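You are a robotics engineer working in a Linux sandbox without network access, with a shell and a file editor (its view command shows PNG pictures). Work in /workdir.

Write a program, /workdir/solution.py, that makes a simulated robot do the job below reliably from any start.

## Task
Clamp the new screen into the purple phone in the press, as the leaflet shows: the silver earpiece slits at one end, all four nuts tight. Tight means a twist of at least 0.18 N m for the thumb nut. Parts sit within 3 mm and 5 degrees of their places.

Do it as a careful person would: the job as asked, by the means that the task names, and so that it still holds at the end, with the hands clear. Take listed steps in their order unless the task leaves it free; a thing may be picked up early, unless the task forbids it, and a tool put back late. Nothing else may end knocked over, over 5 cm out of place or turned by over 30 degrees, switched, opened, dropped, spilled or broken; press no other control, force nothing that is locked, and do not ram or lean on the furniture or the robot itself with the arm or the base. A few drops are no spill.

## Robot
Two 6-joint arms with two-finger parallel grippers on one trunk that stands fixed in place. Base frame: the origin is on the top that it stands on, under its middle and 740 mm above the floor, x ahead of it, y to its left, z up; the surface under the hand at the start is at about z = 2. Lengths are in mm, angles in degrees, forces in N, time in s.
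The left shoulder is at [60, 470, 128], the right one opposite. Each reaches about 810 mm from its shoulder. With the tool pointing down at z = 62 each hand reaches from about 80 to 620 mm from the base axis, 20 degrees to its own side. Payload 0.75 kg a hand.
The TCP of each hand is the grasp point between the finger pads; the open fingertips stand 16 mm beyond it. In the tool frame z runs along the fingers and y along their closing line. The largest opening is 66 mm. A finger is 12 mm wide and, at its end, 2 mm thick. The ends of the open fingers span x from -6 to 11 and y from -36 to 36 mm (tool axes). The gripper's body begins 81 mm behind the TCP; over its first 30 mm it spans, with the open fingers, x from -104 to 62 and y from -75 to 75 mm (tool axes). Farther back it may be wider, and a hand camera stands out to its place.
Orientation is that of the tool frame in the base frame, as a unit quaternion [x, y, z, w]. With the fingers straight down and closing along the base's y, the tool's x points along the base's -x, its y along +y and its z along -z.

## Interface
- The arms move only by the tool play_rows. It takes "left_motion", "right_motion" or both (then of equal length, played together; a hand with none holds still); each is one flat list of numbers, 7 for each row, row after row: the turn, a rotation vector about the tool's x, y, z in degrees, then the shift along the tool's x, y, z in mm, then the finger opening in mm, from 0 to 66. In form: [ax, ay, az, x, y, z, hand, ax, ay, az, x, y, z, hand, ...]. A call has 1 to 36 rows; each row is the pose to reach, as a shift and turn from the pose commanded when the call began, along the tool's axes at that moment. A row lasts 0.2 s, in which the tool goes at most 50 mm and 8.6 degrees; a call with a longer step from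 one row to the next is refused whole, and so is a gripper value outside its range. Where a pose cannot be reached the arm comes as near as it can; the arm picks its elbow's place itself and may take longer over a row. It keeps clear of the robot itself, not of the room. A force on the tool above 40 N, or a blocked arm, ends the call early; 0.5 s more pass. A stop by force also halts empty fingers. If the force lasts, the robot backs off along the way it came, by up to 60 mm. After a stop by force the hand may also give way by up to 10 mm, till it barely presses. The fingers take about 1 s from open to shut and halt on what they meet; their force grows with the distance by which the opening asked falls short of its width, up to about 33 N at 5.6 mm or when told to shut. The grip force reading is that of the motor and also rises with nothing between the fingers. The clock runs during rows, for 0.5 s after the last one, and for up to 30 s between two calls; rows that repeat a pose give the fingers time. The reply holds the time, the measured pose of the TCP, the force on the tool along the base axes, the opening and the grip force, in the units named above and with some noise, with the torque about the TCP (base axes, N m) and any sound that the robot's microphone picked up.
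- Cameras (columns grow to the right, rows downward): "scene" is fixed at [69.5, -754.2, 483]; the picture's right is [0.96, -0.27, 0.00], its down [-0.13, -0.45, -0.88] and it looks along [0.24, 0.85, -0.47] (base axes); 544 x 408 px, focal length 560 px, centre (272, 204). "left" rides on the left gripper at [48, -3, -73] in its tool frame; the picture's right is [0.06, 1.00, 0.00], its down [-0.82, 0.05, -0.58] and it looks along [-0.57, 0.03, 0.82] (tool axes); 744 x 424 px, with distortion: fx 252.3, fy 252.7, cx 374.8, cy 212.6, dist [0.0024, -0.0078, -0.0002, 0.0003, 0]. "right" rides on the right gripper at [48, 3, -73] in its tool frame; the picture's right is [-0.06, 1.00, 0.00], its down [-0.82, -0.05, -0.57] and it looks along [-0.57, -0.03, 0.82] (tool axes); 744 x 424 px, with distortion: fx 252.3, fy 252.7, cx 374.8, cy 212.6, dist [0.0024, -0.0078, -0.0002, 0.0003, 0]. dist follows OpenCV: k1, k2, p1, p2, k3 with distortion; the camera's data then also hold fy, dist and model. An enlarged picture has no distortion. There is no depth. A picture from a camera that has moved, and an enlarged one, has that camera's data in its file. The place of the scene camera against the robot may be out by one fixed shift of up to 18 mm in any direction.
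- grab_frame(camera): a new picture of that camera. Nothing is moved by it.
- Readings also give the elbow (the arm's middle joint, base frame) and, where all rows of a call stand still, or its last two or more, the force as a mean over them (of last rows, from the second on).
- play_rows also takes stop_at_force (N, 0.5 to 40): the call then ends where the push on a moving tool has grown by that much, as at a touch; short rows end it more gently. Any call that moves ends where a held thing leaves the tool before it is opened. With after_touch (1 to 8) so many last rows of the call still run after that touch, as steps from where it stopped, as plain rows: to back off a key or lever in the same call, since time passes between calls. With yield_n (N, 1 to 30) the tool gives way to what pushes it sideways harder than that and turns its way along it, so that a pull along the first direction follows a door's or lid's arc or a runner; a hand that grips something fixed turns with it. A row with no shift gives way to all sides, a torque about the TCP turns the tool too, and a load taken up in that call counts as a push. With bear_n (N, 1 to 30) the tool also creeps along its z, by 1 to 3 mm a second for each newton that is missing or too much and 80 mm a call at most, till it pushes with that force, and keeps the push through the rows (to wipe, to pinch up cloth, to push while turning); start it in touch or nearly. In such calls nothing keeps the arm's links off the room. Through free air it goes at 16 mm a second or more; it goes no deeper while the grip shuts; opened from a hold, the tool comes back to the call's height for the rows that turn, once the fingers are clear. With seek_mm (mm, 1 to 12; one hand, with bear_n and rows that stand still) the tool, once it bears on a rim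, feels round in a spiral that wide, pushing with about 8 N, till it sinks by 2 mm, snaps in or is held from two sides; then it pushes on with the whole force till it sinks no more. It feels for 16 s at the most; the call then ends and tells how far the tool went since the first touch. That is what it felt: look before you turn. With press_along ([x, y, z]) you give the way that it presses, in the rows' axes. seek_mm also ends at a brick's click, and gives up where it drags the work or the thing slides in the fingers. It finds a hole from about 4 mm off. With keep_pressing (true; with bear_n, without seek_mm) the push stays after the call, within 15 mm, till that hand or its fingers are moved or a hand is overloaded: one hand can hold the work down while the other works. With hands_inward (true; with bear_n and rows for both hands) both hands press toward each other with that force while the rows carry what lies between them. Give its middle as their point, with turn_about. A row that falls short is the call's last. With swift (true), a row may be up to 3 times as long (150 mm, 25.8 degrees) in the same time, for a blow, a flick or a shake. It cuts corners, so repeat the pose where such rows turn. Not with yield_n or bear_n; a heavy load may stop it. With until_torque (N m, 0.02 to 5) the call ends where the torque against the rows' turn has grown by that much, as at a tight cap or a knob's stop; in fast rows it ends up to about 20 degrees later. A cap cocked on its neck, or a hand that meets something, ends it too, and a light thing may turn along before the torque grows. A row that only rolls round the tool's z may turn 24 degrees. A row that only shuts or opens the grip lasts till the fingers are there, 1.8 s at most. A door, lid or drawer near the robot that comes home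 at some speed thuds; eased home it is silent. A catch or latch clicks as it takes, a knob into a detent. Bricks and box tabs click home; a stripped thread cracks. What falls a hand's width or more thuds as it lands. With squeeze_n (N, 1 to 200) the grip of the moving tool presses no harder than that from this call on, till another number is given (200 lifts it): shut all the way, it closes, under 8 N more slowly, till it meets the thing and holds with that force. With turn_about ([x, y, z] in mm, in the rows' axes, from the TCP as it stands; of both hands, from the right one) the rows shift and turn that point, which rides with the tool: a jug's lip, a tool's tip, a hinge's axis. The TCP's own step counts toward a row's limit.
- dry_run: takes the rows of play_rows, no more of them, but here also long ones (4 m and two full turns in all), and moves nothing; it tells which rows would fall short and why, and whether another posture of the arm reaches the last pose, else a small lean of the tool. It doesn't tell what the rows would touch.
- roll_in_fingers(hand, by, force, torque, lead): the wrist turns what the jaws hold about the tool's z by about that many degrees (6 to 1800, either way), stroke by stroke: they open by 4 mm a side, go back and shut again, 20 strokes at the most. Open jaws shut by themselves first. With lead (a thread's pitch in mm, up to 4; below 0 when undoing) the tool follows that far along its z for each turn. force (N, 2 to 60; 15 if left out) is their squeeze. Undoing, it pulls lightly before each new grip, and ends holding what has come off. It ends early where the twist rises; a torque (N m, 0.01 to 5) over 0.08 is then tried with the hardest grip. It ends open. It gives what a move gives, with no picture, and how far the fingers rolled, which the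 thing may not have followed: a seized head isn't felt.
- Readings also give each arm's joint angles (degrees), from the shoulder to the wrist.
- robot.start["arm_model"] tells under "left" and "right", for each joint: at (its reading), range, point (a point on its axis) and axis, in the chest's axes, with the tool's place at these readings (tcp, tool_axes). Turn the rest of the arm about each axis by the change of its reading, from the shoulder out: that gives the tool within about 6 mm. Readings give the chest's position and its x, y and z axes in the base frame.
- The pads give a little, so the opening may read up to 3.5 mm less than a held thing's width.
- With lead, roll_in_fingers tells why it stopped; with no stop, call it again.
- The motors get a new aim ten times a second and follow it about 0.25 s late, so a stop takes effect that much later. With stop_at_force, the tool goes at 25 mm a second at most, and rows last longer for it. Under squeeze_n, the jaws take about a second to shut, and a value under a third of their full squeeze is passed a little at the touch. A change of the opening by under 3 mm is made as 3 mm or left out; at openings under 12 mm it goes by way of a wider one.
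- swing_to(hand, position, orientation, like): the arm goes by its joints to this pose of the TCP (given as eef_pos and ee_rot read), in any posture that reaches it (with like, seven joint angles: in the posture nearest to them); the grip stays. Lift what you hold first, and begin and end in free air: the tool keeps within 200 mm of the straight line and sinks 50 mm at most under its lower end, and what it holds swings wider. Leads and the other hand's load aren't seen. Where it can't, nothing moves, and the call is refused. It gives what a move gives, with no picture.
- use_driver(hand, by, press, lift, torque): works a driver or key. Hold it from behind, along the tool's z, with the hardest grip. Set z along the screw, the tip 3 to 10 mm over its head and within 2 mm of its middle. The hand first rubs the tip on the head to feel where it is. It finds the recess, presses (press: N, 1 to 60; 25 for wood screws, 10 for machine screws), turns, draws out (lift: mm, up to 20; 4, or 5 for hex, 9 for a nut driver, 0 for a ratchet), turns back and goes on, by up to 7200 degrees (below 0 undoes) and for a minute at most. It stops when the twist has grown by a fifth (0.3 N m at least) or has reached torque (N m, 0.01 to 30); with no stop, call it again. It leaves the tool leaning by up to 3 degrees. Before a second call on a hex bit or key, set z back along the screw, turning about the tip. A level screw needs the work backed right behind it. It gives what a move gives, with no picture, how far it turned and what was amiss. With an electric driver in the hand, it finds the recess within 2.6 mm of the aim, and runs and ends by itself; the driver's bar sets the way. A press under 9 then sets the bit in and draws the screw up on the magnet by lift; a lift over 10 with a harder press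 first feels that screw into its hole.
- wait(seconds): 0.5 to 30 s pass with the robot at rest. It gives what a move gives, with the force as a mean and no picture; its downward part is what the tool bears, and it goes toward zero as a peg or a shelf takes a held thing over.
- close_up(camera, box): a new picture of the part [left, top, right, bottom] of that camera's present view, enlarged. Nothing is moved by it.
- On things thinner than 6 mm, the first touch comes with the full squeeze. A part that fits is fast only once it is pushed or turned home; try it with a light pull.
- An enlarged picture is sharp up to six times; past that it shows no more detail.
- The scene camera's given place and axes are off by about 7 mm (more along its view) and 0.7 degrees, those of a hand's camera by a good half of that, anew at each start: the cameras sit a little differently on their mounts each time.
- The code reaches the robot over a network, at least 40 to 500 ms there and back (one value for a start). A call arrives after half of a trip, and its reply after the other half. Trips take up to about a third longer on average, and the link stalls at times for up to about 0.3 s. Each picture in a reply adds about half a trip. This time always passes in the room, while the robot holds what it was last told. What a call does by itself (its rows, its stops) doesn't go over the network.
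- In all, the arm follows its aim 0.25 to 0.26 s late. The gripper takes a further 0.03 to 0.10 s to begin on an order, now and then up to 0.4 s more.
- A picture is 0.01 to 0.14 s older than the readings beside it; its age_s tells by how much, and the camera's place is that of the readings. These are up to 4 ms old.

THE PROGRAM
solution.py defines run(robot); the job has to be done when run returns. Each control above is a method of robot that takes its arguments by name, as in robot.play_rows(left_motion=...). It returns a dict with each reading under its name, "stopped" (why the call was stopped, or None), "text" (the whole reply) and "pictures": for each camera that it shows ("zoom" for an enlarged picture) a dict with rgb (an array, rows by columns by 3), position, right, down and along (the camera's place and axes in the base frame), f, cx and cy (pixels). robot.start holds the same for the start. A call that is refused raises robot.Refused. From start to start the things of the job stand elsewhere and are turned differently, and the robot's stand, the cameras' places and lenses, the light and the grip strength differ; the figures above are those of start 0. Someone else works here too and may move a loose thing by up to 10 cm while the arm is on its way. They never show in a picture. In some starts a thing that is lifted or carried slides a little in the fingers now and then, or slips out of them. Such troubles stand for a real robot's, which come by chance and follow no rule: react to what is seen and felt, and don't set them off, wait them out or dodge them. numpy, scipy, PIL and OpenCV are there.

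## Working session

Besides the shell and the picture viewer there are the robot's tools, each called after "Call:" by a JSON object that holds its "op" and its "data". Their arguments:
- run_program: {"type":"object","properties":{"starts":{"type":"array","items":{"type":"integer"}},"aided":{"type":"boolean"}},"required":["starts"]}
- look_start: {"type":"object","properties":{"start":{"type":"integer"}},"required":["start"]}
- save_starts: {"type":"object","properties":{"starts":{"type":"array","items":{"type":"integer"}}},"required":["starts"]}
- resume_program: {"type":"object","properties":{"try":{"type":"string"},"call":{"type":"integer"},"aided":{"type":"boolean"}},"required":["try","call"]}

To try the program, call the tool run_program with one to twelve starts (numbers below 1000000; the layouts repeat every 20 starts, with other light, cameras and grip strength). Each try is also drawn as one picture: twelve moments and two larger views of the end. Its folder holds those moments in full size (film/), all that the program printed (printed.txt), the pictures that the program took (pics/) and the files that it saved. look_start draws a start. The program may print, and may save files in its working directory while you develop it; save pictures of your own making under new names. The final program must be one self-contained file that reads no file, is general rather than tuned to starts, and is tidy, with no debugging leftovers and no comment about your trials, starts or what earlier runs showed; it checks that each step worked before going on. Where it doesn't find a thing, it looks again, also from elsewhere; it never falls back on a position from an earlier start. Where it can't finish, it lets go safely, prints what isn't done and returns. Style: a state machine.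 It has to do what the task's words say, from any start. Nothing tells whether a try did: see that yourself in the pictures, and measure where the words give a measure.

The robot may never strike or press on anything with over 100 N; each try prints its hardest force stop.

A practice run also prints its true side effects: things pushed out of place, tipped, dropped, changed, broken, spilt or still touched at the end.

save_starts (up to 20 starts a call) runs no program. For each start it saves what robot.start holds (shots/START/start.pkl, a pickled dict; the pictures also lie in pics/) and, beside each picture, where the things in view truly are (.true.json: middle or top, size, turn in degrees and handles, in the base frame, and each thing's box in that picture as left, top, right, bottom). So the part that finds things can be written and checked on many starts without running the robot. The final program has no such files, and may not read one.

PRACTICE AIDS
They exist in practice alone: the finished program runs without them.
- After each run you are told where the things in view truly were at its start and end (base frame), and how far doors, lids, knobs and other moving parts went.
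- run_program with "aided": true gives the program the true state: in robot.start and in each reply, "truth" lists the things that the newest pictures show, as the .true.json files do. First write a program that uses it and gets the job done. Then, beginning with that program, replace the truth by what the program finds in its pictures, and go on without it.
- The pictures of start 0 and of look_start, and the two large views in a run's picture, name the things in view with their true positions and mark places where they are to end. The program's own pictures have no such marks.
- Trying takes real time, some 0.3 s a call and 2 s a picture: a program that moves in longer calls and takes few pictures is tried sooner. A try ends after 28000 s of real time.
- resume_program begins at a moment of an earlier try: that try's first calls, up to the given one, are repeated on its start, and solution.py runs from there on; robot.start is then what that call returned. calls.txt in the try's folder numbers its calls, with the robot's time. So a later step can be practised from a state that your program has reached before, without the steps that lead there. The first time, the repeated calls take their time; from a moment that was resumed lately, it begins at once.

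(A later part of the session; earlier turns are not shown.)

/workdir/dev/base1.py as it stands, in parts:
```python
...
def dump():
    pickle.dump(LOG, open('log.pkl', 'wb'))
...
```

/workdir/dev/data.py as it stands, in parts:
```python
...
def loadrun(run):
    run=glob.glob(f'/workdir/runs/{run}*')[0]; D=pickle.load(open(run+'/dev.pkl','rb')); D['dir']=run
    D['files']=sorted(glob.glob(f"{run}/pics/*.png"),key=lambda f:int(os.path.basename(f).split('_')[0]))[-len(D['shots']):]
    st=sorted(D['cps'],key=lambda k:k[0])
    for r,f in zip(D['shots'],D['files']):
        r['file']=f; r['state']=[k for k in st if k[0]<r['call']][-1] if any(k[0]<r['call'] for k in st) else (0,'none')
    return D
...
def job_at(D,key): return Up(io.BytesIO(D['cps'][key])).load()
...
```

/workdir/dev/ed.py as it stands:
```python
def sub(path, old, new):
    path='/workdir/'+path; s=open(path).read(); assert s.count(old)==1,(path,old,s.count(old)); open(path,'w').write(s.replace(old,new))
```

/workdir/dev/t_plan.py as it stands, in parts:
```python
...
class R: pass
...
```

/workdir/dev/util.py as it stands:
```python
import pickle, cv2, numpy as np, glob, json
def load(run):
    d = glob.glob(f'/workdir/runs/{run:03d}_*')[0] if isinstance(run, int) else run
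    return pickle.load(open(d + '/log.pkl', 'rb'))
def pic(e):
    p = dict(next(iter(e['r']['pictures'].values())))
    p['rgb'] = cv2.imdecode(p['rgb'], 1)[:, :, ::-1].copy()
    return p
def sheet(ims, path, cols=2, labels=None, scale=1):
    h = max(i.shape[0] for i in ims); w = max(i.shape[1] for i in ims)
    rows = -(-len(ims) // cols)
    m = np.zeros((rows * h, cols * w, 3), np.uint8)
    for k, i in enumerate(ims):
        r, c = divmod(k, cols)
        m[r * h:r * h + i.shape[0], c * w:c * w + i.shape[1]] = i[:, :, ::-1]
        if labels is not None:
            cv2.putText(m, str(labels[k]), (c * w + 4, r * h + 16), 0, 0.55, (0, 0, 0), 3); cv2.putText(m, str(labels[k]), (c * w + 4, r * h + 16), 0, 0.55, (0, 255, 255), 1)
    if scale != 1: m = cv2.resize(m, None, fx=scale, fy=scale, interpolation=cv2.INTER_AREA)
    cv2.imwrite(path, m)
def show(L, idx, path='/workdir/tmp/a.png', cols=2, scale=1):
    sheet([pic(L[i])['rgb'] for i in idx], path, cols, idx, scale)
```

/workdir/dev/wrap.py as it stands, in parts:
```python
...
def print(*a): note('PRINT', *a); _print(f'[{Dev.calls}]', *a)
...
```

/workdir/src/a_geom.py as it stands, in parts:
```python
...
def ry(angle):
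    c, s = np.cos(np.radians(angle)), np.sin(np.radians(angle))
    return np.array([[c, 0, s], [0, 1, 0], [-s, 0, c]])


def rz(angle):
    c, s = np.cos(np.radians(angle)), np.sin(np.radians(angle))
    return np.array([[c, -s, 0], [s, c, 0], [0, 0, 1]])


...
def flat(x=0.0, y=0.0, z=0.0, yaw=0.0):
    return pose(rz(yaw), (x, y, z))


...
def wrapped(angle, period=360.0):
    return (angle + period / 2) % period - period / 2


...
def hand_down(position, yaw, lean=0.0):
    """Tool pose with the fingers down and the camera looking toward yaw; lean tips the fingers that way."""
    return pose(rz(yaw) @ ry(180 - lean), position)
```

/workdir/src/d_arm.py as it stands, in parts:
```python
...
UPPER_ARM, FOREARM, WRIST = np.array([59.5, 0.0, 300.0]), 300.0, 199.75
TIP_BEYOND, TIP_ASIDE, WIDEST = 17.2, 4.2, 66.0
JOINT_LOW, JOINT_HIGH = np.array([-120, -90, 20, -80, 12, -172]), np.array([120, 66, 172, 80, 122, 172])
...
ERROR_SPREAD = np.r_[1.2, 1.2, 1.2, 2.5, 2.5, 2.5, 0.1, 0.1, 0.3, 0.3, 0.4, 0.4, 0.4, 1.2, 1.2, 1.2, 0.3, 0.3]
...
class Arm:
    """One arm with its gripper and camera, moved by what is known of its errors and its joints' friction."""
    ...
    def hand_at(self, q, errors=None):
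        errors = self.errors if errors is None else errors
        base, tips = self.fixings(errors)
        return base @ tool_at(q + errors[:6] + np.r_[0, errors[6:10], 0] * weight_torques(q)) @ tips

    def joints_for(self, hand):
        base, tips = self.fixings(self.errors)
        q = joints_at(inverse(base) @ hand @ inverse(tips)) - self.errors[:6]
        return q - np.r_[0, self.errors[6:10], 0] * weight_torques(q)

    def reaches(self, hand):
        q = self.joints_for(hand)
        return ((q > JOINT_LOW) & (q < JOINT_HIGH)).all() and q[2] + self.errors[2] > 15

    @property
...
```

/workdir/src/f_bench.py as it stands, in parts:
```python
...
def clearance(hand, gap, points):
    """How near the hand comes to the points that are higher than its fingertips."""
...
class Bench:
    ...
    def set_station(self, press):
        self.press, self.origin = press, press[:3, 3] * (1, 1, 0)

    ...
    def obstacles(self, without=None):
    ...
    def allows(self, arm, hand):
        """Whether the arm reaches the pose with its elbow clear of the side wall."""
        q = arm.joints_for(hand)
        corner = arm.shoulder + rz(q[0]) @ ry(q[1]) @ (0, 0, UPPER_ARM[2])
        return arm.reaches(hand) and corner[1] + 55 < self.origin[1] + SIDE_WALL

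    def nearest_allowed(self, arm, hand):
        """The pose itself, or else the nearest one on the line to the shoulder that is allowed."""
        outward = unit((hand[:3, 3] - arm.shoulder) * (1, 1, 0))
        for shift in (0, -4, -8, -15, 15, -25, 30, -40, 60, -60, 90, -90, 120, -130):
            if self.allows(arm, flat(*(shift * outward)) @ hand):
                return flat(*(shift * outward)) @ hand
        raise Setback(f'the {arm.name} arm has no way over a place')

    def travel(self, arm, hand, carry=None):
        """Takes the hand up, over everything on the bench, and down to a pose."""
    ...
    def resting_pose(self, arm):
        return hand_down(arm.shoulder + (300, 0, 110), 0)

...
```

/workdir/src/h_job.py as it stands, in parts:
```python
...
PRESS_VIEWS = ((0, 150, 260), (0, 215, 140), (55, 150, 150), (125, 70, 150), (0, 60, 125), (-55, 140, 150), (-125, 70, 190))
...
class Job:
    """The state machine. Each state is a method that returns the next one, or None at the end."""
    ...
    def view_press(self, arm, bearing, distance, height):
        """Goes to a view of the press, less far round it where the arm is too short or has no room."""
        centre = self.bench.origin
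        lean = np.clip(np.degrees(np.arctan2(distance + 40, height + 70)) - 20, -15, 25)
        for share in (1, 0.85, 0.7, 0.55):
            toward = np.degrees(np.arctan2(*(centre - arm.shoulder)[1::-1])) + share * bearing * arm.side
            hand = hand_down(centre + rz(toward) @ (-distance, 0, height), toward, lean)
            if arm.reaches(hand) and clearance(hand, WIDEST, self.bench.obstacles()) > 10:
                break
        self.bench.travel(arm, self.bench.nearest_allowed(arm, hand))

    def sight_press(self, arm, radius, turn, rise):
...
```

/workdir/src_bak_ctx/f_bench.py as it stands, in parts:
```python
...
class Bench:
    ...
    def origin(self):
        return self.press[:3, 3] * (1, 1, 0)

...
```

```bash
cd /workdir; ls runs | tail -13; sed -n 1,22p runs/045_start87/calls.txt | cut -c1-220; head -30 runs/045_start87/notes.txt | cut -c1-200; cat dev/data.py | head -60
```

```text
044_start84
045_start85
045_start86
045_start87
045_start88
045_start89
045_start90
045_start91
045_start92
045_start93
045_start94
045_start95
045_start96
1 1.0 s swing_to
2 4.6 s play_rows
3 5.9 s swing_to
4 9.5 s play_rows
5 10.7 s play_rows
6 11.2 s close_up
7 13.3 s play_rows
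8 13.9 s close_up
9 18.5 s play_rows
10 18.9 s close_up
11 20.6 s grab_frame
12 26.4 s play_rows
13 26.9 s close_up
14 30.3 s play_rows
15 31.5 s swing_to
16 35.2 s play_rows
17 38.8 s play_rows
18 40.6 s play_rows
19 41.1 s close_up
20 42.8 s play_rows
21 43.2 s close_up
22 48.1 s play_rows
[0 0] STATE prepare
[2 5]   move l 11 to [361.  469.9 237.7] dq [15.3  5.7 -8.3 -0.   1.5 15.1] miss [ 0.    0.4   0.1   0.98 -0.1  -0.3 ] F [3.1, -0.4, 1.2] w 65.9
[4 10]   move r 11 to [ 359.6 -470.3  238. ] dq [-0.1 -7.4 -2.3  0.2  8.6  0.3] miss [-0.   -0.2  -0.2  -0.44 -0.3   0.  ] F [0.6, 0.4, 0.3] w 65.9
[5 11]   fingers (40,) {} w 40.0 grip 0.0
[7 13]   fingers (40,) {} w 40.0 grip 0.1
[8 13] STATE measure_arms
[9 18]   move l 14 to [188.6 195.6 261.3] dq [-65.1  -6.7   2.7   0.1  -6.3   0.1] miss [-0.43 -0.18  0.33  1.69 -0.51  1.28] F [0.8, -2.7, 3.3] w 65.9
[10 18]   press q0.96 n296 [ -2.07   0.19   3.1  -52.04  54.68   4.  ] sd [0.14 0.16 0.08 0.07 0.13 0.31]
[12 26]   move l 20 to [107.  381.4 144.8] dq [ 75.6 -62.2  51.7 -26.   12.6  71.6] miss [-1.11 -3.85  1.   12.21 -3.53  4.84] F [-2.8, -1.0, 0.2] w 65.9
[13 26]   press q0.22 n67 [ 1.44  1.34 -3.69 23.83  8.12 15.27] sd [0.15 0.17 0.16 0.31 0.77 0.46]
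[13 26]   press q0.30 n82 [-0.23 -0.46 -0.91 24.41  6.2  16.51] sd [0.14 0.15 0.16 0.37 0.74 0.45]
[13 26]   press q0.20 n63 [  0.59  -1.19   0.42  15.98 -15.28  -0.74] sd [0.13 0.19 0.11 0.26 0.66 0.39]
[13 26]   press q0.20 n63 [  0.14  -2.35   1.54  16.23  -8.43 -10.68] sd [0.25 0.2  0.1  0.23 0.82 0.43]
[13 26]   press q0.16 n48 [ 0.1   0.07  4.63 26.42 18.45 11.84] sd [0.1  0.13 0.11 0.21 0.42 0.25]
[13 26]   press q0.17 n56 [-0.66  0.72 -4.25 27.76  6.12  1.58] sd [0.1  0.16 0.15 0.29 0.5  0.31]
[13 26]   press q0.17 n55 [ -1.48   0.43   2.91  17.42 -19.01 -17.76] sd [0.17 0.2  0.15 0.26 0.74 0.49]
[13 26]   press q0.26 n76 [  1.87  -3.4    4.43  16.14 -13.34  -1.52] sd [0.09 0.15 0.11 0.27 0.5  0.34]
[13 26]   press q0.16 n52 [ 0.79  0.86 -3.09 27.63 -4.28 -9.25] sd [0.16 0.15 0.14 0.32 0.75 0.48]
[14 30] ODD play_rows {'stopped': 'stopped in row 4 (left hand): the arm was blocked (upper arm on something outside); the commanded pose is now the measured one', 'the left upper arm leant on somethi
[14 30] PRINT Setback in measure_arms: the left arm was stopped: stopped in row 4 (left hand): the arm was blocked (upper arm on something outside); the commanded pose is now the measured one
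[14 30] STATE recover
[14 30] STATE prepare
[15 32] ODD swing_to {'hardest press of base, trunk or arm so far': '107 N', 'stops so far': 1}
[16 35] ODD play_rows {'hardest press of base, trunk or arm so far': '107 N', 'stops so far': 1}
[16 35]   move l 11 to [360.1 469.5 236.7] dq [ 53.5  57.8 -53.3   3.5  21.5 -10.6] miss [ 0.1   0.3  -0.09  0.11 -0.47 -1.3 ] F [-2.0, 0.2, -2.4] w 65.9
[17 39] ODD play_rows {'hardest press of base, trunk or arm so far': '107 N', 'stops so far': 1}
[17 39]   move r 11 to [ 360.1 -470.6  235.5] dq [ 0.1  0.3 -0.2  0.1  0.3 -0.1] miss [-0.2   0.5  -0.01  0.05 -0.56 -2.5 ] F [2.0, -0.1, -0.9] w 40.0
[18 41] ODD play_rows {'hardest press of base, trunk or arm so far': '107 N', 'stops so far': 1}
[18 41]   fingers (40,) {} w 40.0 grip 0.1
[20 43] ODD play_rows {'hardest press of base, trunk or arm so far': '107 N', 'stops so far': 1}
from lib import *
import io
def loadrun(run):
    run=glob.glob(f'/workdir/runs/{run}*')[0]; D=pickle.load(open(run+'/dev.pkl','rb')); D['dir']=run
    D['files']=sorted(glob.glob(f"{run}/pics/*.png"),key=lambda f:int(os.path.basename(f).split('_')[0]))[-len(D['shots']):]
    st=sorted(D['cps'],key=lambda k:k[0])
    for r,f in zip(D['shots'],D['files']):
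        r['file']=f; r['state']=[k for k in st if k[0]<r['call']][-1] if any(k[0]<r['call'] for k in st) else (0,'none')
    return D
def getshot(rec):
    f=rec['file']; p=json.load(open(f.rsplit('.',1)[0]+'.json')); p['rgb']=cv2.imread(f)[:,:,::-1].copy()
    s=Shot(p,rec['gain'],rec['camera']); s.masked=cv2.imdecode(rec['mask'],0); s.solids=rec.get('solids',[]); return s
KINDS={k.name:k for k in LEAFLET_ORDER}
class Up(pickle.Unpickler):
    def persistent_load(s,p): return None if p=='robot' else globals()[p[6:]] if p.startswith('class:') else KINDS[p[5:]]
def job_at(D,key): return Up(io.BytesIO(D['cps'][key])).load()
def best(rec,name):
    f=[f for f in rec['fits'] if f[0]==name]
    return max(f,key=lambda f:f[2]*f[3]) if f else None
```

View /workdir/runs/045_start87/film.png

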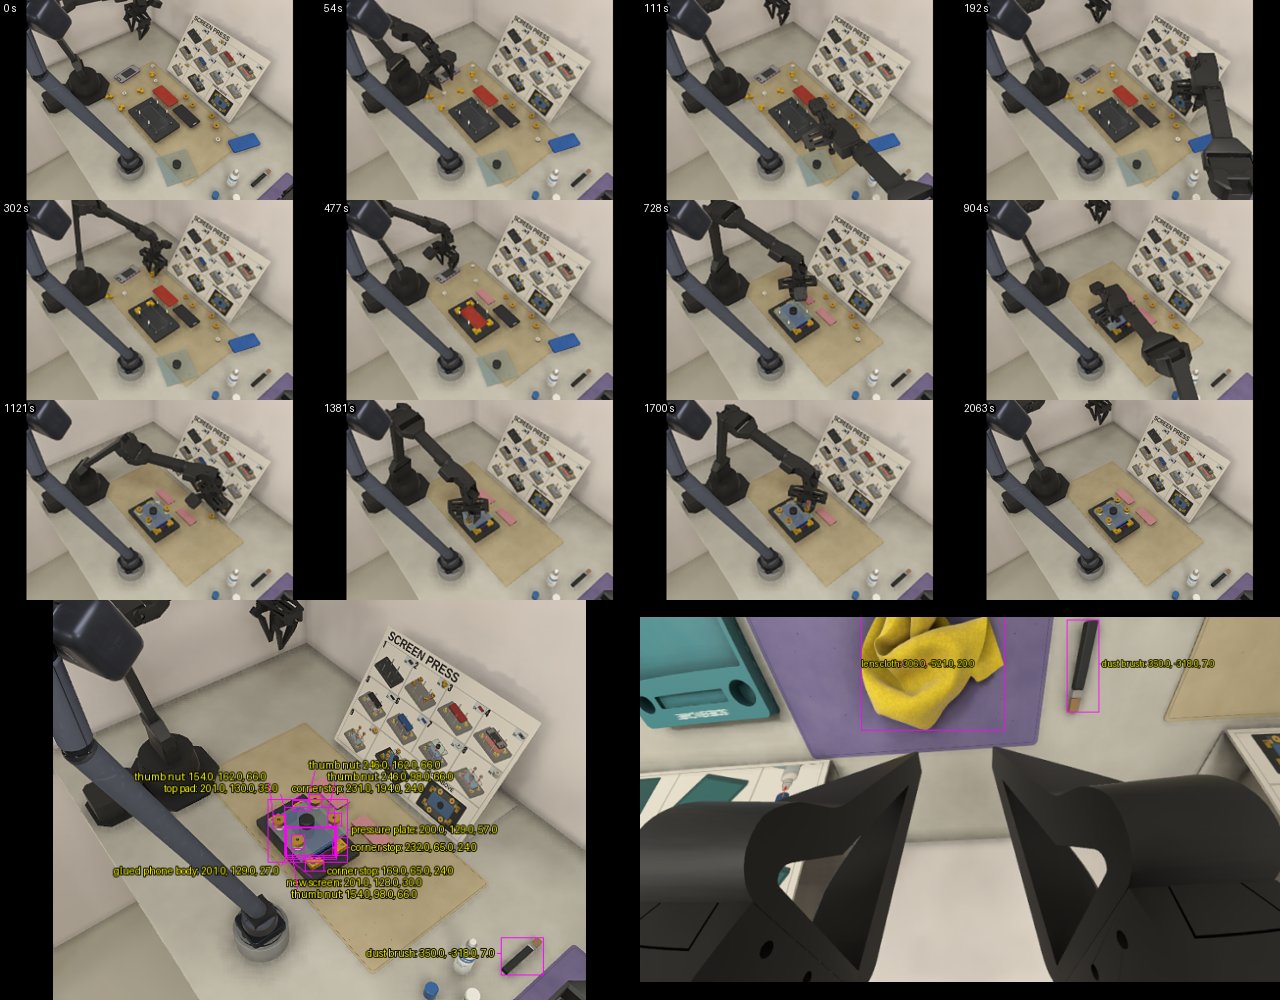

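```bash
cd /workdir/dev; cat > t_87.py <<'EOF'
from data import *
D=loadrun('045_start87')
for c,n,kw,r in D['log']:
    if 9<=c<=15 and 'left_eef_pos' in r:
        print(c,n,r['left_eef_pos'],r['left_joint angles'],'elbow',r['left_elbow'],r['left_force'])
        print('   ',{k:v for k,v in r.items() if k not in ('text','pictures') and not k.startswith(('left_','right_','chest'))})
EOF
python3 t_87.py | cut -c1-420; echo; cd ..; echo "runs with arm contact:"; grep -l "hardest press of base\|leant on" runs/*/notes.txt | while read f; do echo $f $(grep -o "hardest press of base, trunk or arm so far': '[0-9]* N" $f | tail -1); done; cat dev/wrap.py | head -70
```

```text
9 play_rows [187.3, 198.4, 278.2] [64.9, -17.5, 0.0, 99.4, 0.0, 87.7, 0.1] elbow [45.9, 499.9, 431.9] [0.8, -2.7, 3.3]
    {'stopped': None, 't': 18.5, "left joints allow a turn about the tool's z of": [170.0, -170.0], 'follow': {'arm': 'left', 'q0': array([ -0.01, -10.68,  96.68,  -0.1 ,  94.3 ,  -0.11]), 'path': array([[ -0.01, -10.68,  96.68,  -0.1 ,  94.3 ,  -0.11],
       [ -5.44, -11.23,  96.91,  -0.09,  93.78,  -0.1 ],
       [-10.86, -11.79,  97.13,  -0.08,  93.25,  -0.09],
       [-16.29, -12.35,  97.35,  -0.08,  92.73,  -0.08],
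       [-21.72, -12.9 ,  97.58,  -0.07,  92.21,  -0.07],
       [-27.15, -13.46,  97.8 ,  -0.06,  91.69,  -0.06],
       [-32.57, -14.01,  98.03,  -0.05,  91.17,  -0.05],
       [-38.  , -14.57,  98.25,  -0.04,  90.65,  -0.05],
       [-43.43, -15.12,  98.48,  -0.03,  90.13,  -0.04],
       [-48.85, -15.68,  98.7 ,  -0.03,  89.6 ,  -0.03],
       [-54.28, -16.23,  98.92,  -0.02,  89.08,  -0.02],
       [-59.71, -16.79,  99.15,  -0.01,  88.56,  -0.01],
       [-65.14, -17.34,  99.37,  -0.  ,  88.04,   0.  ],
       [-65.14, -17.34,  99.37,  -0.  ,  88.04,   0.  ]]), 'q': array([-64.89, -17.42,  99.26,  -0.  ,  87.77,  -0.09]), 'bias': array([-0.03, -0.05,  0.08,  0.  , -0.01,  0.02]), 'a': (), 'k': {}}}
12 play_rows [96.7, 388.6, 158.4] [-5.7, -80.1, 0.0, 150.9, 25.3, 98.6, -67.5] elbow [-224.1, 441.9, 238.2] [-2.8, -1.0, 0.2]
    {'stopped': None, 't': 26.4, "left joints allow a turn about the tool's z of": [20.0, -50.0], 'follow': {'arm': 'left', 'q0': array([-64.89, -17.42,  99.26,  -0.  ,  87.77,  -0.09]), 'path': array([[-64.89, -17.42,  99.26,  -0.  ,  87.77,  -0.09],
       [-59.63, -21.05, 101.6 ,  -1.85,  89.22,   4.61],
       [-54.38, -24.67, 103.94,  -3.69,  90.67,   9.3 ],
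       [-49.13, -28.3 , 106.28,  -5.53,  92.12,  13.99],
       [-43.87, -31.92, 108.62,  -7.38,  93.58,  18.68],
       [-38.62, -35.54, 110.96,  -9.22,  95.03,  23.37],
       [-33.37, -39.17, 113.3 , -11.07,  96.48,  28.06],
       [-28.11, -42.79, 115.63, -12.91,  97.93,  32.75],
       [-22.86, -46.42, 117.97, -14.75,  99.39,  37.45],
       [-17.61, -50.04, 120.31, -16.6 , 100.84,  42.14],
       [-12.35, -53.66, 122.65, -18.44, 102.29,  46.83],
       [ -7.1 , -57.29, 124.99, -20.28, 103.74,  51.52],
       [ -1.85, -60.91, 127.33, -22.13, 105.2 ,  56.21],
       [  3.41, -64.54, 129.67, -23.97, 106.65,  60.9 ],
       [  8.66, -68.16, 132.01, -25.82, 108.1 ,  65.6 ],
       [ 13.91, -71.78, 134.35, -27.66, 109.55,  70.29],
       [ 13.17, -73.82, 138.61, -27.18, 107.26,  70.71],
       [ 12.39, -75.79, 142.8 , -26.76, 104.97,  71.05],
       [ 11.56, -77.72, 146.91, -26.38, 102.66,  71.31],
       [ 10.68, -79.6 , 150.97, -26.04, 100.33,  71.5 ]]), 'q': array([-167.78,  -78.98,  150.9 ,   28.15,  112.08,  -89.94]), 'bias': array([ 0.03, -0.11,  0.09, -0.06, -0.07,  0.08]), 'a': (), 'k': {}}}
14 play_rows [125.4, 362.1, 156.9] [53.5, -69.0, 0.0, 150.4, 3.5, 72.6, -10.6] elbow [-93.7, 677.9, 291.0] [-2.7, -3.0, 0.2]
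    {'stopped': 'stopped in row 4 (left hand): the arm was blocked (upper arm on something outside); the commanded pose is now the measured one', 't': 30.3, "left joints allow a turn about the tool's z of": [160.0, -180.0], 'the left upper arm leant on something, up to 163 N': '', 'hardest press of base, trunk or arm so far': '107 N', 'stops so far': 1, 'stopped in row 4 (left hand)': 'the arm was blocked (upper arm 
15 swing_to [125.6, 362.0, 157.4] [53.1, -69.2, 0.0, 150.4, 3.8, 72.5, -11.2] elbow [-95.9, 677.0, 290.0] [-3.0, 1.5, 0.8]
    {'stopped': None, 't': 31.5, 'hardest press of base, trunk or arm so far': '107 N', 'stops so far': 1}

runs with arm contact:
runs/045_start87/notes.txt hardest press of base, trunk or arm so far': '107 N

# ======================================================================= DEV WRAPPER
import pickle, io, time, base64, zlib, traceback, sys
np.set_printoptions(precision=2, suppress=True, linewidth=220)
class Dev:
    calls = 0; log = []; lines = []; shots = []; robot = None; t = 0; cps = {}; truth = {}; job = None
def note(*a): Dev.lines.append(f'[{Dev.calls} {Dev.t:.0f}] ' + ' '.join(str(x) for x in a))
_print = print
def print(*a): note('PRINT', *a); _print(f'[{Dev.calls}]', *a)
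class Proxy:
    def __init__(s, robot): s._r = robot; s.start = robot.start; s.Refused = robot.Refused
    def __getattr__(s, name):
        f = getattr(s._r, name)
        def g(**kw):
            try: r = f(**kw)
            except s.Refused as e: note('REFUSED', name, e); raise
            Dev.calls += 1; Dev.t = r.get('t', Dev.t) or Dev.t
            odd = {k: v for k, v in r.items() if not k.startswith(('left_', 'right_', 'chest', 'text', 'pictures', 'truth')) and k not in ('t', 'taken') and v is not None and 'joints allow' not in k and 'cx and cy' not in k}
            if odd: note('ODD', name, odd)
            Dev.log.append((Dev.calls, name, kw, {k: v for k, v in r.items() if k not in ('pictures',)}))
            return r
        return g
def shape_name(shape): return next((k.name for k in LEAFLET_ORDER if k.shape is shape), 'press' if shape is PRESS else 'bolt' if shape is BOLT else 'other')
class Pk(pickle.Pickler):
    def persistent_id(s, o):
        if isinstance(o, Proxy): return 'robot'
        if isinstance(o, Kind): return 'kind:' + o.name
        if isinstance(o, type) and o.__module__ == Job.__module__: return 'class:' + o.__name__
class Up(pickle.Unpickler):
    def persistent_load(s, p):
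        return Dev.robot if p == 'robot' else globals()[p[6:]] if p.startswith('class:') else next(k for k in LEAFLET_ORDER if k.name == p[5:])
def freeze(o):
    b = io.BytesIO(); Pk(b).dump(o); return b.getvalue()
def patch(cls, name, after=None, before=None):
    f = getattr(cls, name)
    def g(self, *a, **k):
        st = before(self, *a, **k) if before else None
        r = f(self, *a, **k)
        if after: after(self, r, st, *a, **k)
        return r
    g.__name__ = name; setattr(cls, name, g)
def _shot(arm, shot, st, *a, **k):
    shot.rec = dict(call=Dev.calls, arm=arm.name, gain=arm.gain.copy(), camera=shot.camera, hand=arm.hand, q=arm.q, mask=cv2.imencode('.png', shot.masked)[1], fits=[]); Dev.shots.append(shot.rec)
def _fit(fit, r, st, shots, shape, guess, spread, *a, **k):
    for s in shots:
        if hasattr(s, 'rec'): s.rec['camera'] = s.camera; s.rec['solids'] = s.solids; s.rec['fits'].append((shape_name(shape), fit.frame, fit.quality, fit.count, guess, spread))
    if shape is PRESS and sys._getframe(2).f_code.co_name == '<genexpr>': note('  press', f'q{fit.quality:.2f} n{fit.count}', gap_between(fit.frame, Dev.job.bench.press), 'sd', fit.spread)
_locate = locate
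def locate(shot, kind, guess, *a, **k):
    fit = _locate(shot, kind, guess, *a, **k); note('  locate', kind.name, f'q{fit.quality:.2f} n{fit.count}', fit.frame[:3, 3], 'gap', gap_between(fit.frame, guess), f'tilt {tilt_of(fit.frame):.1f}'); return fit
_lp = locate_press
def locate_press(shot, guess):
    fit = _lp(shot, guess); note('  press', f'q{fit.quality:.2f} n{fit.count}', gap_between(fit.frame, guess), 'sd', fit.spread[3:]); return fit
def _follow(arm, r, q0, path, *a, **k):
    last = Dev.log[-1][3]
    note('  move', arm.name[0], len(path), 'to', arm.hand[:3, 3].round(1), 'dq', (path[-1] - q0).round(1), 'miss', gap_between(arm.hand, arm.hand_at(path[-1])), 'F', last[arm.name + '_force'], 'w', arm.width)
    Dev.log[-1][3]['follow'] = dict(arm=arm.name, q0=q0, path=np.array(path), q=arm.q, bias=arm.bias.copy(), a=a, k=k)
patch(Arm, 'shoot', _shot); patch(Fit, '__init__', _fit); patch(Arm, 'follow', _follow, lambda arm, *a, **k: arm.q.copy())
def _hover(arm, r, c0, hand, *a, **k):
    note('  hover', Dev.calls - c0, 'miss', gap_between(arm.hand, hand), 'trim', arm.trim + arm.bias, 'F', Dev.log[-1][3][arm.name + '_force'])
    Dev.log[-1][3]['hover'] = dict(arm=arm.name, hand=hand, aim=arm.aim, q=arm.q, ways=np.sign(arm.joints_for(hand) - arm.joints_for(raised(hand, 6)) + 0.03 * SIDEWAYS)[[5, 1, 2, 3, 4, 5]])
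patch(Arm, 'hover', _hover, lambda arm, *a, **k: Dev.calls)
patch(Arm, 'sink', lambda arm, r, st, hand, *a, **k: note('  sink z', round(hand[2, 3], 1), 'miss', gap_between(arm.hand, hand), 'F', Dev.log[-1][3][arm.name + '_force'], 'w', arm.width))
patch(Arm, 'wiggle', lambda arm, r, st, *a, **k: note('  wiggle', a, 'moved', gap_between(arm.hand, st), 'F', Dev.log[-1][3][arm.name + '_force']), lambda arm, *a, **k: arm.hand)
patch(Arm, 'roll', lambda arm, r, st, *a, **k: note('  roll', np.round(a), k, 'q5', st[5].round(), arm.q[5].round(1), 'lag', None if arm.aim is None else (arm.aim - arm.q)[5].round(2), 'at', arm.hand[:3, 3].round(1), 'T', Dev.log[-1][3][arm.name + '_wrist_torque'], 'F', Dev.log[-1][3][arm.name + '_force'], 'w', arm.width, r or ''), lambda arm, *a, **k: arm.q)
patch(Arm, 'set_fingers', lambda arm, r, st, *a, **k: note('  fingers', a, k, 'w', arm.width, 'grip', Dev.log[-1][3][arm.name + '_grasp_force']))
_mis = Kind.misplacement
def _misplacement(kind, frame, goal):
    r = _mis(kind, frame, goal)
    if sys._getframe(1).f_code.co_name in ('inspect', 'insert'): note('  MIS', sys._getframe(1).f_code.co_name, kind.name, r, gap_between(frame, goal)[3:])
```

```bash
cd /workdir/dev; cat > t_sing.py <<'EOF'
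from data import *
import sys
rows=[]
for d in sorted(glob.glob('/workdir/runs/0[34]*_start*')):
    if not os.path.exists(d+'/dev.pkl') or os.path.basename(d)<'032': continue
    D=pickle.load(open(d+'/dev.pkl','rb'))
    keys=sorted(D['cps'],key=lambda k:k[0])
    try: origin=job_at(D,keys[-1]).bench.origin
    except Exception as e: continue
    def state(c): return ([k[1] for k in keys if k[0]<c] or ['-'])[-1]
    rmin=(1e9,);wmin=(1e9,);xmin=(1e9,);flip=0
    for c,n,kw,r in D['log']:
        f=r.get('follow')
        if not f: continue
        side=1 if f['arm']=='left' else -1
        for q in f['path']:
            rad=(ry(q[1])@UPPER_ARM+FOREARM*ry(q[1]+q[2])[:,2])[0]
            corner=np.array([60,470*side,128])+rz(q[0])@ry(q[1])@(0,0,300)
            rmin=min(rmin,(round(rad),c,state(c))); wmin=min(wmin,(round(origin[1]+590-corner[1]),c,state(c))); xmin=min(xmin,(round(corner[0]),c,state(c)))
    rows.append((os.path.basename(d),origin[:2].round(),rmin,wmin,xmin))
pickle.dump(rows,open('/workdir/tmp/sing.pkl','wb'))
print(len(rows))
for k,name in ((2,'wrist radius'),(3,'wall margin'),(4,'corner x')):
    print(name)
    for r in sorted(rows,key=lambda r:r[k][0])[:12]: print('  ',r[0],r[1],r[k])
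EOF
python3 t_sing.py
```

```text
67
wrist radius
   045_start87 [197. 133.] (0, 12, 'measure_arms')
   044_start83 [248. 130.] (109, 12, 'measure_arms')
   042_start63 [248. 130.] (110, 12, 'measure_arms')
   032_start43 [249. 130.] (111, 16, 'measure_arms')
   032_start47 [197. 133.] (112, 53, 'survey')
   035_start54 [256. 127.] (112, 12, 'measure_arms')
   042_start67 [198. 133.] (114, 44, 'survey')
   044_start78 [250. 130.] (114, 12, 'measure_arms')
   035_start58 [250. 129.] (115, 12, 'measure_arms')
   045_start94 [256. 127.] (117, 12, 'measure_arms')
   044_start74 [257. 127.] (119, 12, 'measure_arms')
   035_start51 [251. 128.] (148, 12, 'measure_arms')
wall margin
   045_start96 [302.  30.] (49, 14, 'measure_arms')
   035_start56 [303.  30.] (50, 12, 'measure_arms')
   035_start57 [296.  77.] (50, 12, 'measure_arms')
   044_start77 [297.  76.] (50, 12, 'measure_arms')
   045_start87 [197. 133.] (51, 16, 'prepare')
   035_start54 [256. 127.] (52, 12, 'measure_arms')
   032_start48 [254.  30.] (54, 413, 'approach')
   044_start83 [248. 130.] (54, 12, 'measure_arms')
   032_start42 [254.  31.] (55, 12, 'measure_arms')
   035_start58 [250. 129.] (55, 12, 'measure_arms')
   042_start63 [248. 130.] (55, 12, 'measure_arms')
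   042_start68 [255.  30.] (55, 430, 'approach')
corner x
   045_start87 [197. 133.] (-230, 12, 'measure_arms')
   032_start47 [197. 133.] (-118, 208, 'seek')
   042_start63 [248. 130.] (-117, 168, 'bring')
   032_start43 [249. 130.] (-116, 162, 'bring')
   044_start83 [248. 130.] (-116, 168, 'bring')
   042_start67 [198. 133.] (-107, 44, 'survey')
   043_start63 [248. 130.] (-106, 336, 'survey')
   044_start78 [250. 130.] (-101, 50, 'survey')
   035_start58 [250. 129.] (-100, 43, 'survey')
   035_start54 [256. 127.] (-97, 43, 'survey')
   044_start74 [257. 127.] (-95, 50, 'survey')
   045_start94 [256. 127.] (-95, 50, 'survey')
```

```bash
cd /workdir; cat dev/t_plan.py; cat dev/mock.py; for s in 85 86 87 88 89 90 91 92 93 94 95 96; do echo -n "$s: "; grep -o "ODD [a-z_]* {'[^']*'" runs/045_start$s/notes.txt | sed "s/ODD [a-z_]* //" | sed 's/[0-9.-]\+/N/g' | sort | uniq -c | tr '\n' ';' | cut -c1-260; echo; done
```

```text
from lib import *
import time
def truth(s):
    th=[]
    for c in ('scene','left','right'):
        for t in json.load(open(f'../shots/{s}/pics/000_{c}.true.json'))['things']:
            if not any(t['name']==u['name'] and t['centre']==u['centre'] for u in th): th.append(t)
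    return th
K={'corner stop':STOP,'base pad':BASE_PAD,'glued phone body':PHONE,'new screen':SCREEN,'top pad':TOP_PAD,'pressure plate':PLATE,'nylon spacer':SPACER,'thumb nut':NUT}
class R: pass
def setup(s):
    rob=R(); rob.start=pickle.load(open(f'../shots/{s}/start.pkl','rb')); th=truth(s); d={t['name']:t for t in th}
    C=np.array([round((d['new screen']['centre'][0]-120)/50)*50, round((d['new screen']['centre'][1]+42)/50)*50+30])
    B=Bench([Arm(rob,'left'),Arm(rob,'right')],flat(*C,18))
    for t in th:
        k=K[t['name']]; F=flat(*t['centre'][:2],t['foot_top_z'][0],t['yaw']+(90 if k is STOP else 0))@flat(*-k.shape.middle[:2]); B.parts.append(Part(k,F))
    return B
if __name__=='__main__':
  for s in map(int,sys.argv[1:]):
    B=setup(s); out=[]; t0=time.time()
    for k in LEAFLET_ORDER:
        out.append('|')
        while B.loose(k):
            c=next_carry(B,k)
            if c is None: out.append('FAIL'+str([p.frame[:2,3].round() for p in B.loose(k)])); B.parts=[p for p in B.parts if p not in B.loose(k)]; break
            lean=round(180-tilt_of(c.grip))
            out.append(f"{c.arm.name[0]}{c.cost:.0f}"+(f"/{lean}" if lean else '')+('' if c.place is not None else f"S({c.goal[0,3]:.0f},{c.goal[1,3]:.0f})"))
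            c.part.place=c.place; c.part.frame=c.goal if c.place is not None else B.press@c.goal
    print(s,B.origin[:2],' '.join(out),round(time.time()-t0),flush=True)
"""logic test with a perfect robot and truth-based vision"""
from t_plan import *
import traceback
seed=int(sys.argv[2]); trouble=float(sys.argv[3]); rng=np.random.default_rng(seed)
T=setup(int(sys.argv[1])); truthparts=T.parts; P=T.press; truthparts.append(Part(NUT,flat(*Planner(T,T.loose(NUT)[0]).free_spots()[3])))
class Fk:
    def __init__(s,frame,q): s.frame,s.quality,s.count,s.information,s.spread=frame,q,100,np.eye(6)*100,np.zeros(6)
    def share(s,g): return 1
class Robot:
    class Refused(Exception): pass
    def __init__(s):
        s.start=pickle.load(open(f'../shots/{sys.argv[1]}/start.pkl','rb')); s.A={n:Arm(s,n) for n in ('left','right')}
        s.cmd={n:flat(*a.shoulder)@tool_at(a.q) for n,a in s.A.items()}; s.w={'left':66,'right':66}; s.held={}; s.calls=0; s.t=0
    def reply(s,stopped=None):
        s.calls+=1; r=dict(stopped=stopped,text='')
        for n,a in s.A.items():
            q=joints_at(flat(*-a.shoulder)@s.cmd[n]); r[n+'_joint angles']=np.insert(q*np.where(SIDEWAYS,-a.side,1),2,0); r[n+'_eef_pos']=s.cmd[n][:3,3]; r[n+'_grip_width']=s.w[n]; r[n+'_wrist_torque']=[0,0,0.1+rng.normal()*0.02+(max(59.2-s.held[n][0].frame[2,3],0)*1.5 if n in s.held else 0)]
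        return r
    def swing_to(s,hand,position,orientation): s.cmd[hand]=pose(Rotation.from_quat(orientation).as_matrix(),position); return s.reply()
    def play_rows(s,**k):
        n='left' if 'left_motion' in k else 'right'; rows=np.reshape(k[n+'_motion'],(-1,7)); assert len(rows)<=36; s.t+=0.7+0.2*len(rows)
        c0=s.cmd[n]; prev=np.eye(4)
        for r in rows:
            step=pose(turn_of(r[:3]),r[3:6]); g=gap_between(step,prev); prev=step
            assert np.linalg.norm(g[3:])<=50 and (np.linalg.norm(g[:3])<=8.6 or np.linalg.norm(g[[0,1,3,4,5]])<1e-3 and abs(g[2])<=24),g
            s.cmd[n]=c0@step; H=s.cmd[n]@flat(z=TIP_BEYOND)
            if n in s.held:
                p,grip=s.held[n]
                if r[6]>s.w[n]+3 or rng.random()<trouble*0.002:
                    del s.held[n]; f=levelled(p.frame); local=apply(inverse(P),f[:3,3]); near=[g for g in p.kind.places if np.linalg.norm(g[:2,3]-local[:2])<4]
                    if near: f[:2,3]=(P@near[0])[:2,3]+rng.normal(size=2)*(0.2+2*(rng.random()<trouble*0.2)); f[2,3]=min(f[2,3],(P@near[0])[2,3]) if p.kind is NUT else (P@near[0])[2,3]
                    else: f[2,3]=18 if (np.abs(local[:2])<(65,100)).all() else 2
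                    p.frame=f
                    if r[6]<=s.w[n]+3: s.w[n]=0; return s.reply('the held thing left the tool')
                elif 'until_torque' in k or p.kind is NUT and 55<p.frame[2,3]<64 and np.abs(r[[0,1,3,4]]).max()==0:
                    p.frame=raised(p.frame,-g[2]/360)@flat(yaw=-g[2])
                    if p.frame[2,3]<59.1 and 'until_torque' in k: return s.reply('torque')
                    continue
                else: p.frame=H@inverse(grip); continue
            if r[6]==0 and s.w[n]>0:
                c=[p for p in truthparts if np.linalg.norm((apply(p.frame,p.kind.shape.middle)-H[:3,3])[:2])<12 and p.frame[2,3]+p.kind.height>H[2,3] and s.w[n]>p.kind.width]
                if c and rng.random()>trouble*0.05: p=max(c,key=lambda p:p.frame[2,3]); s.held[n]=p,inverse(p.frame)@H; s.w[n]=p.kind.width-1; continue
            s.w[n]=r[6]
            if rng.random()<trouble*0.0005: return s.reply('force')
        return s.reply()
    def grab_frame(s,camera): return dict(pictures={camera:s.start['pictures'][camera]})
    def close_up(s,camera,box): assert box[2]>box[0] and box[3]>box[1] and min(box)>=0; return dict(pictures={'zoom':s.start['pictures'][camera]})
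def locate(shot,kind,guess,radius,turn,spread=None):
    c=[p for p in truthparts if p.kind.name==kind.name and np.linalg.norm((apply(p.frame,kind.shape.middle)-apply(guess,kind.shape.middle))[:2])<1.4*radius+2 and abs(p.frame[2,3]-guess[2,3])<9]
    if not c or rng.random()<trouble*0.02: return Fk(guess,0.2)
    f=c[0].frame; return Fk(min((kind.turned(f,y) for y in range(0,360,kind.period)),key=lambda g:abs(wrapped(yaw_of(g)-yaw_of(guess)))),0.9)
def locate_press(shot,guess): return Fk(P,0.2 if rng.random()<trouble*0.05 else 0.9)
def search_press(shot,guess,r,t,z,accept): return Fk(P,0.9) if accept(Fk(P,0.9)) and rng.random()>trouble*0.1 else None
def screen_seat(shot,phone): return rng.random()>trouble*0.5,rng.normal(size=2)*2
Job.see_bolt=lambda j,h:j.bench.press; Arm.find_fingers=lambda a:True; Bench.balance=lambda *a:None; Shot.shows=lambda s,p,m=4:np.ones(len(p),bool)
Bench.spots=lambda b,shot,sign:[shot.on_level(shot.pixels(apply(p.frame,p.kind.shape.middle)),sign[1])[0] for p in truthparts if p.kind.sign is sign and np.linalg.norm(p.frame[:2,3]-shot.eye[:2])<220]
import lib; Arm.resting_aim=lambda a,q:q; lib.JOINT_FRICTION=JOINT_FRICTION*0; lib.locate,lib.locate_press,lib.search_press,lib.screen_seat=locate,locate_press,search_press,screen_seat
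_lw=Bench.low_way
def lw(b,c,way,ob,e):
    w=_lw(b,c,way,ob,e)
    if len(sys.argv)>4: print(c.part.kind.name,[int((c.arm.hand_at(q)@inverse(c.grip))[2,3]) for q in w],'tilt',round(max(tilt_of(c.arm.hand_at(q)@inverse(c.grip)) for q in w)))
    return w
Bench.low_way=lw
R=Robot(); job=Job(R); job.run(); print('calls',R.calls,'t',round(R.t),'setbacks',job.setbacks)
for k in LEAFLET_ORDER:
    if job.bench.open_places(k): print(k.name,'known',[(p.frame[:3,3].round(),p.place) for p in job.bench.parts if p.kind is k],'true',[p.frame[:3,3].round() for p in truthparts if p.kind is k],job.bench.origin); break
85: 
86: 
87:     734 {'hardest press of base, trunk or arm so far';      2 {'stopped';

88:       1 {'stopped';

89: 
90: 
91: 
92: 
93:       2 {'stopped';

94: 
95: 
96: 
```

```bash
cd /workdir/dev; cat > t_views.py <<'EOF'
from t_plan import *
import lib, collections
rng=np.random.default_rng(0)
rob=R(); rob.start=pickle.load(open('../shots/0/start.pkl','rb')); rob.Refused=Exception
log=[]
def follow(arm,path,free=True):
    log.append((arm,np.array(path))); arm.q=np.array(path[-1])
Arm.follow=follow
res=collections.defaultdict(list)
for cx,cy in itertools.product((200,250,300),(30,80,130)):
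    for n in range(int(sys.argv[1])):
        job=Job(rob); B=job.bench
        B.set_station(flat(cx+rng.normal()*6,cy+rng.normal()*6,18))
        for arm in job.arms:
            arm.errors=rng.normal(size=18)*ERROR_SPREAD*0.7
            arm.q=arm.joints_for(B.resting_pose(arm))
            for k,v in enumerate(PRESS_VIEWS):
                log.clear()
                try: job.view_press(arm,*v)
                except Setback as e: res[cx,cy].append((arm.name[0],k,'SETBACK')); continue
                if not log: res[cx,cy].append((arm.name[0],k,'skipped')); continue
                path=np.concatenate([p for a,p in log])
                rad=min((ry(q[1])@UPPER_ARM+FOREARM*ry(q[1]+q[2])[:,2])[0] for q in path)
                wall=min(cy+590-(arm.shoulder+rz(q[0])@ry(q[1])@(0,0,300))[1] for q in path)
                cl=min(clearance(arm.hand_at(q),66,B.obstacles()) for q in path[::3])
                if rad<80: res[cx,cy].append((arm.name[0],k,'radius<80'))
                if wall<38: res[cx,cy].append((arm.name[0],k,'wall<38'))
                if cl<6: res[cx,cy].append((arm.name[0],k,'near'))
    print(cx,cy,dict(collections.Counter(res[cx,cy])),flush=True)
EOF
cat lib.py | head -12; time python3 t_views.py 25; grep -n "MIS inspect corner" ../runs/045_start93/notes.txt | cut -c1-120
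```

```text
import sys, glob, pickle, json, os
for f in sorted(glob.glob('/workdir/src/[a-z]_*.py')): exec(compile(open(f).read(), f, 'exec'))
from util import load, pic, sheet, show
np.set_printoptions(precision=2, suppress=True, linewidth=200)
def cam_read(p): return pose(Rotation.from_matrix(np.c_[p['right'], p['down'], p['along']]).as_matrix(), p['position'])
def drawn(shot, items, scale=1):
    im = np.clip(shot.image, 0, 255).astype(np.uint8).copy()
    im[shot.masked > 0] = (im[shot.masked > 0] * 0.7 + np.array([0, 0, 60])).astype(np.uint8)
    if scale != 1: im = cv2.resize(im, None, fx=scale, fy=scale, interpolation=cv2.INTER_CUBIC)
    for shape, frame in items:
        t = Trace(shot, shape, frame).search(2)
        for u, ok, d in zip(t.pixels, t.found, t.offset):
200 30 {}
200 80 {}
200 130 {('l', 1, 'radius<80'): 4, ('l', 1, 'near'): 4, ('l', 2, 'radius<80'): 4, ('l', 2, 'near'): 4, ('l', 1, 'SETBACK'): 1}
250 30 {}
250 80 {}
250 130 {('l', 1, 'near'): 2, ('l', 2, 'near'): 2}
300 30 {}
300 80 {}
300 130 {('l', 1, 'near'): 6, ('l', 2, 'near'): 4}
129:[110 232]   MIS inspect corner stop [ 0.07 -0.17  0.2   0.13] [ 0.07  0.01 -0.17]
160:[135 279]   MIS inspect corner stop [0.33 0.1  0.01 0.25] [-0.1   0.32  0.1 ]
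191:[160 324]   MIS inspect corner stop [ 0.43 -0.2   0.11  0.14] [ 0.03 -0.43 -0.2 ]
222:[183 370]   MIS inspect corner stop [0.56 0.13 0.37 0.06] [ 0.51 -0.24  0.13]
real	2m0.255s
user	1m59.046s
sys	0m0.064s
```

```bash
cd /workdir/dev; cat ed.py; python3 - <<'EOF'
from ed import sub
sub('src/d_arm.py', """        q = self.joints_for(hand)
        return ((q > JOINT_LOW) & (q < JOINT_HIGH)).all() and q[2] + self.errors[2] > 15
""", """        \"\"\"Whether the pose lies within the joints' ranges, with the wrist well off the shoulder's upright axis.\"\"\"
        q = self.joints_for(hand)
        wrist = ry(q[1]) @ (UPPER_ARM + FOREARM * ry(q[2])[:, 2])
        return ((q > JOINT_LOW) & (q < JOINT_HIGH)).all() and q[2] + self.errors[2] > 15 and wrist[0] > 100
""")
sub('src/h_job.py', """        \"\"\"Goes to a view of the press, less far round it where the arm is too short or has no room.\"\"\"
        centre = self.bench.origin
        lean = np.clip(np.degrees(np.arctan2(distance + 40, height + 70)) - 20, -15, 25)
        for share in (1, 0.85, 0.7, 0.55):
            toward = np.degrees(np.arctan2(*(centre - arm.shoulder)[1::-1])) + share * bearing * arm.side
            hand = hand_down(centre + rz(toward) @ (-distance, 0, height), toward, lean)
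            if arm.reaches(hand) and clearance(hand, WIDEST, self.bench.obstacles()) > 10:
                break
        self.bench.travel(arm, self.bench.nearest_allowed(arm, hand))
""", """        \"\"\"Goes to a view of the press; less far round it, or nearer, where the arm is too short or has no room.\"\"\"
        bench, centre, shares = self.bench, self.bench.origin, np.array([1, 0.85, 0.7, 0.55, 0.4])
        for away, turn in itertools.product(distance * shares, bearing * shares):
            lean = np.clip(np.degrees(np.arctan2(away + 40, height + 70)) - 20, -15, 25)
            toward = np.degrees(np.arctan2(*(centre - arm.shoulder)[1::-1])) + turn * arm.side
            hand = hand_down(centre + rz(toward) @ (-away, 0, height), toward, lean)
            if bench.allows(arm, hand) and clearance(hand, WIDEST, bench.obstacles()) > 10:
                bench.travel(arm, hand)
                return
""")
EOF
cat > t_views2.py <<'EOF'
from t_plan import *
rob=R(); rob.start=pickle.load(open('../shots/0/start.pkl','rb')); rob.Refused=Exception
def follow(arm,path,free=True): arm.q=np.array(path[-1])
Arm.follow=follow
for cx,cy in [(250,60)]+list(itertools.product((200,250,300),(30,80,130))):
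    job=Job(rob); B=job.bench; B.set_station(flat(cx,cy,18)); out=[]
    for arm in job.arms:
        arm.q=arm.joints_for(B.resting_pose(arm)); out.append('|')
        for v in PRESS_VIEWS:
            q=arm.q; job.view_press(arm,*v)
            d=B.origin-arm.hand[:3,3]; b=wrapped(np.degrees(np.arctan2(d[1],d[0])-np.arctan2(*(B.origin-arm.shoulder)[1::-1])))*arm.side
            out.append('SKIP' if q is arm.q else f'{b:.0f}/{np.hypot(*d[:2]):.0f}')
    print(cx,cy,' '.join(out))
EOF
python3 t_views2.py; time python3 t_views.py 25
```

```text
def sub(path, old, new):
    path='/workdir/'+path; s=open(path).read(); assert s.count(old)==1,(path,old,s.count(old)); open(path,'w').write(s.replace(old,new))
250 60 | -0/150 0/150 55/150 125/70 -0/60 -55/140 -125/70 | -0/150 -0/215 55/150 69/70 -0/60 -55/140 -50/70
200 30 | 0/150 0/118 47/150 125/70 0/60 -55/140 -125/70 | -0/150 -0/215 38/150 106/70 -0/60 -55/140 -87/70
200 80 | -0/150 0/118 55/150 125/70 -0/60 -55/140 -125/70 | -0/150 -0/215 30/150 69/70 0/60 -55/140 -50/70
200 130 | 0/150 0/151 55/150 125/70 0/60 -55/140 -125/70 | -0/150 -0/215 30/150 SKIP 0/60 -55/140 SKIP
250 30 | 0/150 0/151 55/150 125/70 0/60 -55/140 -125/70 | -0/150 -0/215 55/150 88/70 -0/60 -55/140 -69/70
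250 80 | 0/150 0/150 55/150 125/70 0/60 -55/140 -125/70 | -0/150 -0/215 55/150 69/70 -0/60 -55/140 -50/70
250 130 | 0/150 0/183 55/150 125/70 -0/60 -55/140 -125/70 | -0/150 -0/215 55/150 SKIP -0/60 -55/140 SKIP
300 30 | 0/150 0/150 55/150 106/70 0/60 -55/140 -106/70 | -0/150 -0/215 55/150 69/70 0/60 -55/140 -69/70
300 80 | 0/150 0/183 55/150 125/70 0/60 -55/140 -125/70 | -0/150 -0/215 55/150 50/70 -0/60 -55/140 SKIP
300 130 | 0/150 0/183 55/150 125/70 0/60 -55/140 -125/70 | -0/150 -0/215 55/150 SKIP -0/60 -55/140 SKIP
200 30 {}
200 80 {}
200 130 {('r', 3, 'skipped'): 21, ('r', 6, 'skipped'): 25}
250 30 {}
250 80 {('r', 6, 'skipped'): 10}
250 130 {('r', 3, 'skipped'): 25, ('r', 6, 'skipped'): 25}
300 30 {}
300 80 {('r', 6, 'skipped'): 25, ('r', 3, 'skipped'): 1}
300 130 {('r', 3, 'skipped'): 25, ('r', 6, 'skipped'): 25, ('r', 4, 'skipped'): 5}
real	1m53.842s
user	1m53.386s
sys	0m0.080s
```

```bash
cd /workdir/dev; cp ../src_bak_044/h_job.py ../src/h_job.py; python3 t_views2.py; time python3 t_views.py 40
```

```text
250 60 | -0/150 0/155 55/150 125/70 -0/60 -55/140 -125/70 | -0/150 -0/215 55/150 69/70 -0/60 -55/140 -66/71
200 30 | 0/150 0/125 47/150 125/70 0/60 -55/140 -125/70 | -0/150 -0/215 38/150 106/70 -0/60 -55/140 -87/70
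200 80 | -0/150 -0/125 55/150 125/70 -0/60 -55/140 -125/70 | -0/150 -0/215 30/150 69/70 0/60 -55/140 -63/72
200 130 | 0/150 -0/125 55/150 125/70 0/60 -55/140 -125/70 | -0/150 -0/215 30/150 43/89 0/60 -55/140 -35/103
250 30 | 0/150 0/125 55/150 125/70 0/60 -55/140 -125/70 | -0/150 -0/215 55/150 88/70 -0/60 -55/140 -69/70
250 80 | 0/150 0/155 55/150 125/70 0/60 -55/140 -125/70 | -0/150 -0/215 55/150 69/70 -0/60 -55/140 -51/80
250 130 | 0/150 0/155 55/150 125/70 -0/60 -55/140 -125/70 | -0/150 -0/215 55/150 35/103 -0/60 -55/140 -26/128
300 30 | 0/150 0/155 55/150 106/70 0/60 -55/140 -106/70 | -0/150 -0/215 55/150 69/70 0/60 -55/140 -69/70
300 80 | 0/150 0/185 55/150 125/70 0/60 -55/140 -125/70 | -0/150 -0/215 55/150 51/80 -0/60 -55/140 -43/89
300 130 | 0/150 0/215 55/150 125/70 0/60 -55/140 -125/70 | -0/150 -0/215 55/150 26/128 -0/60 -55/140 -26/128
200 30 {}
200 80 {}
200 130 {('l', 1, 'wall<38'): 1}
250 30 {}
250 80 {}
250 130 {('l', 1, 'near'): 1}
300 30 {}
300 80 {}
300 130 {('l', 1, 'near'): 12, ('l', 2, 'near'): 11}
real	3m3.101s
user	3m2.881s
sys	0m0.076s
```

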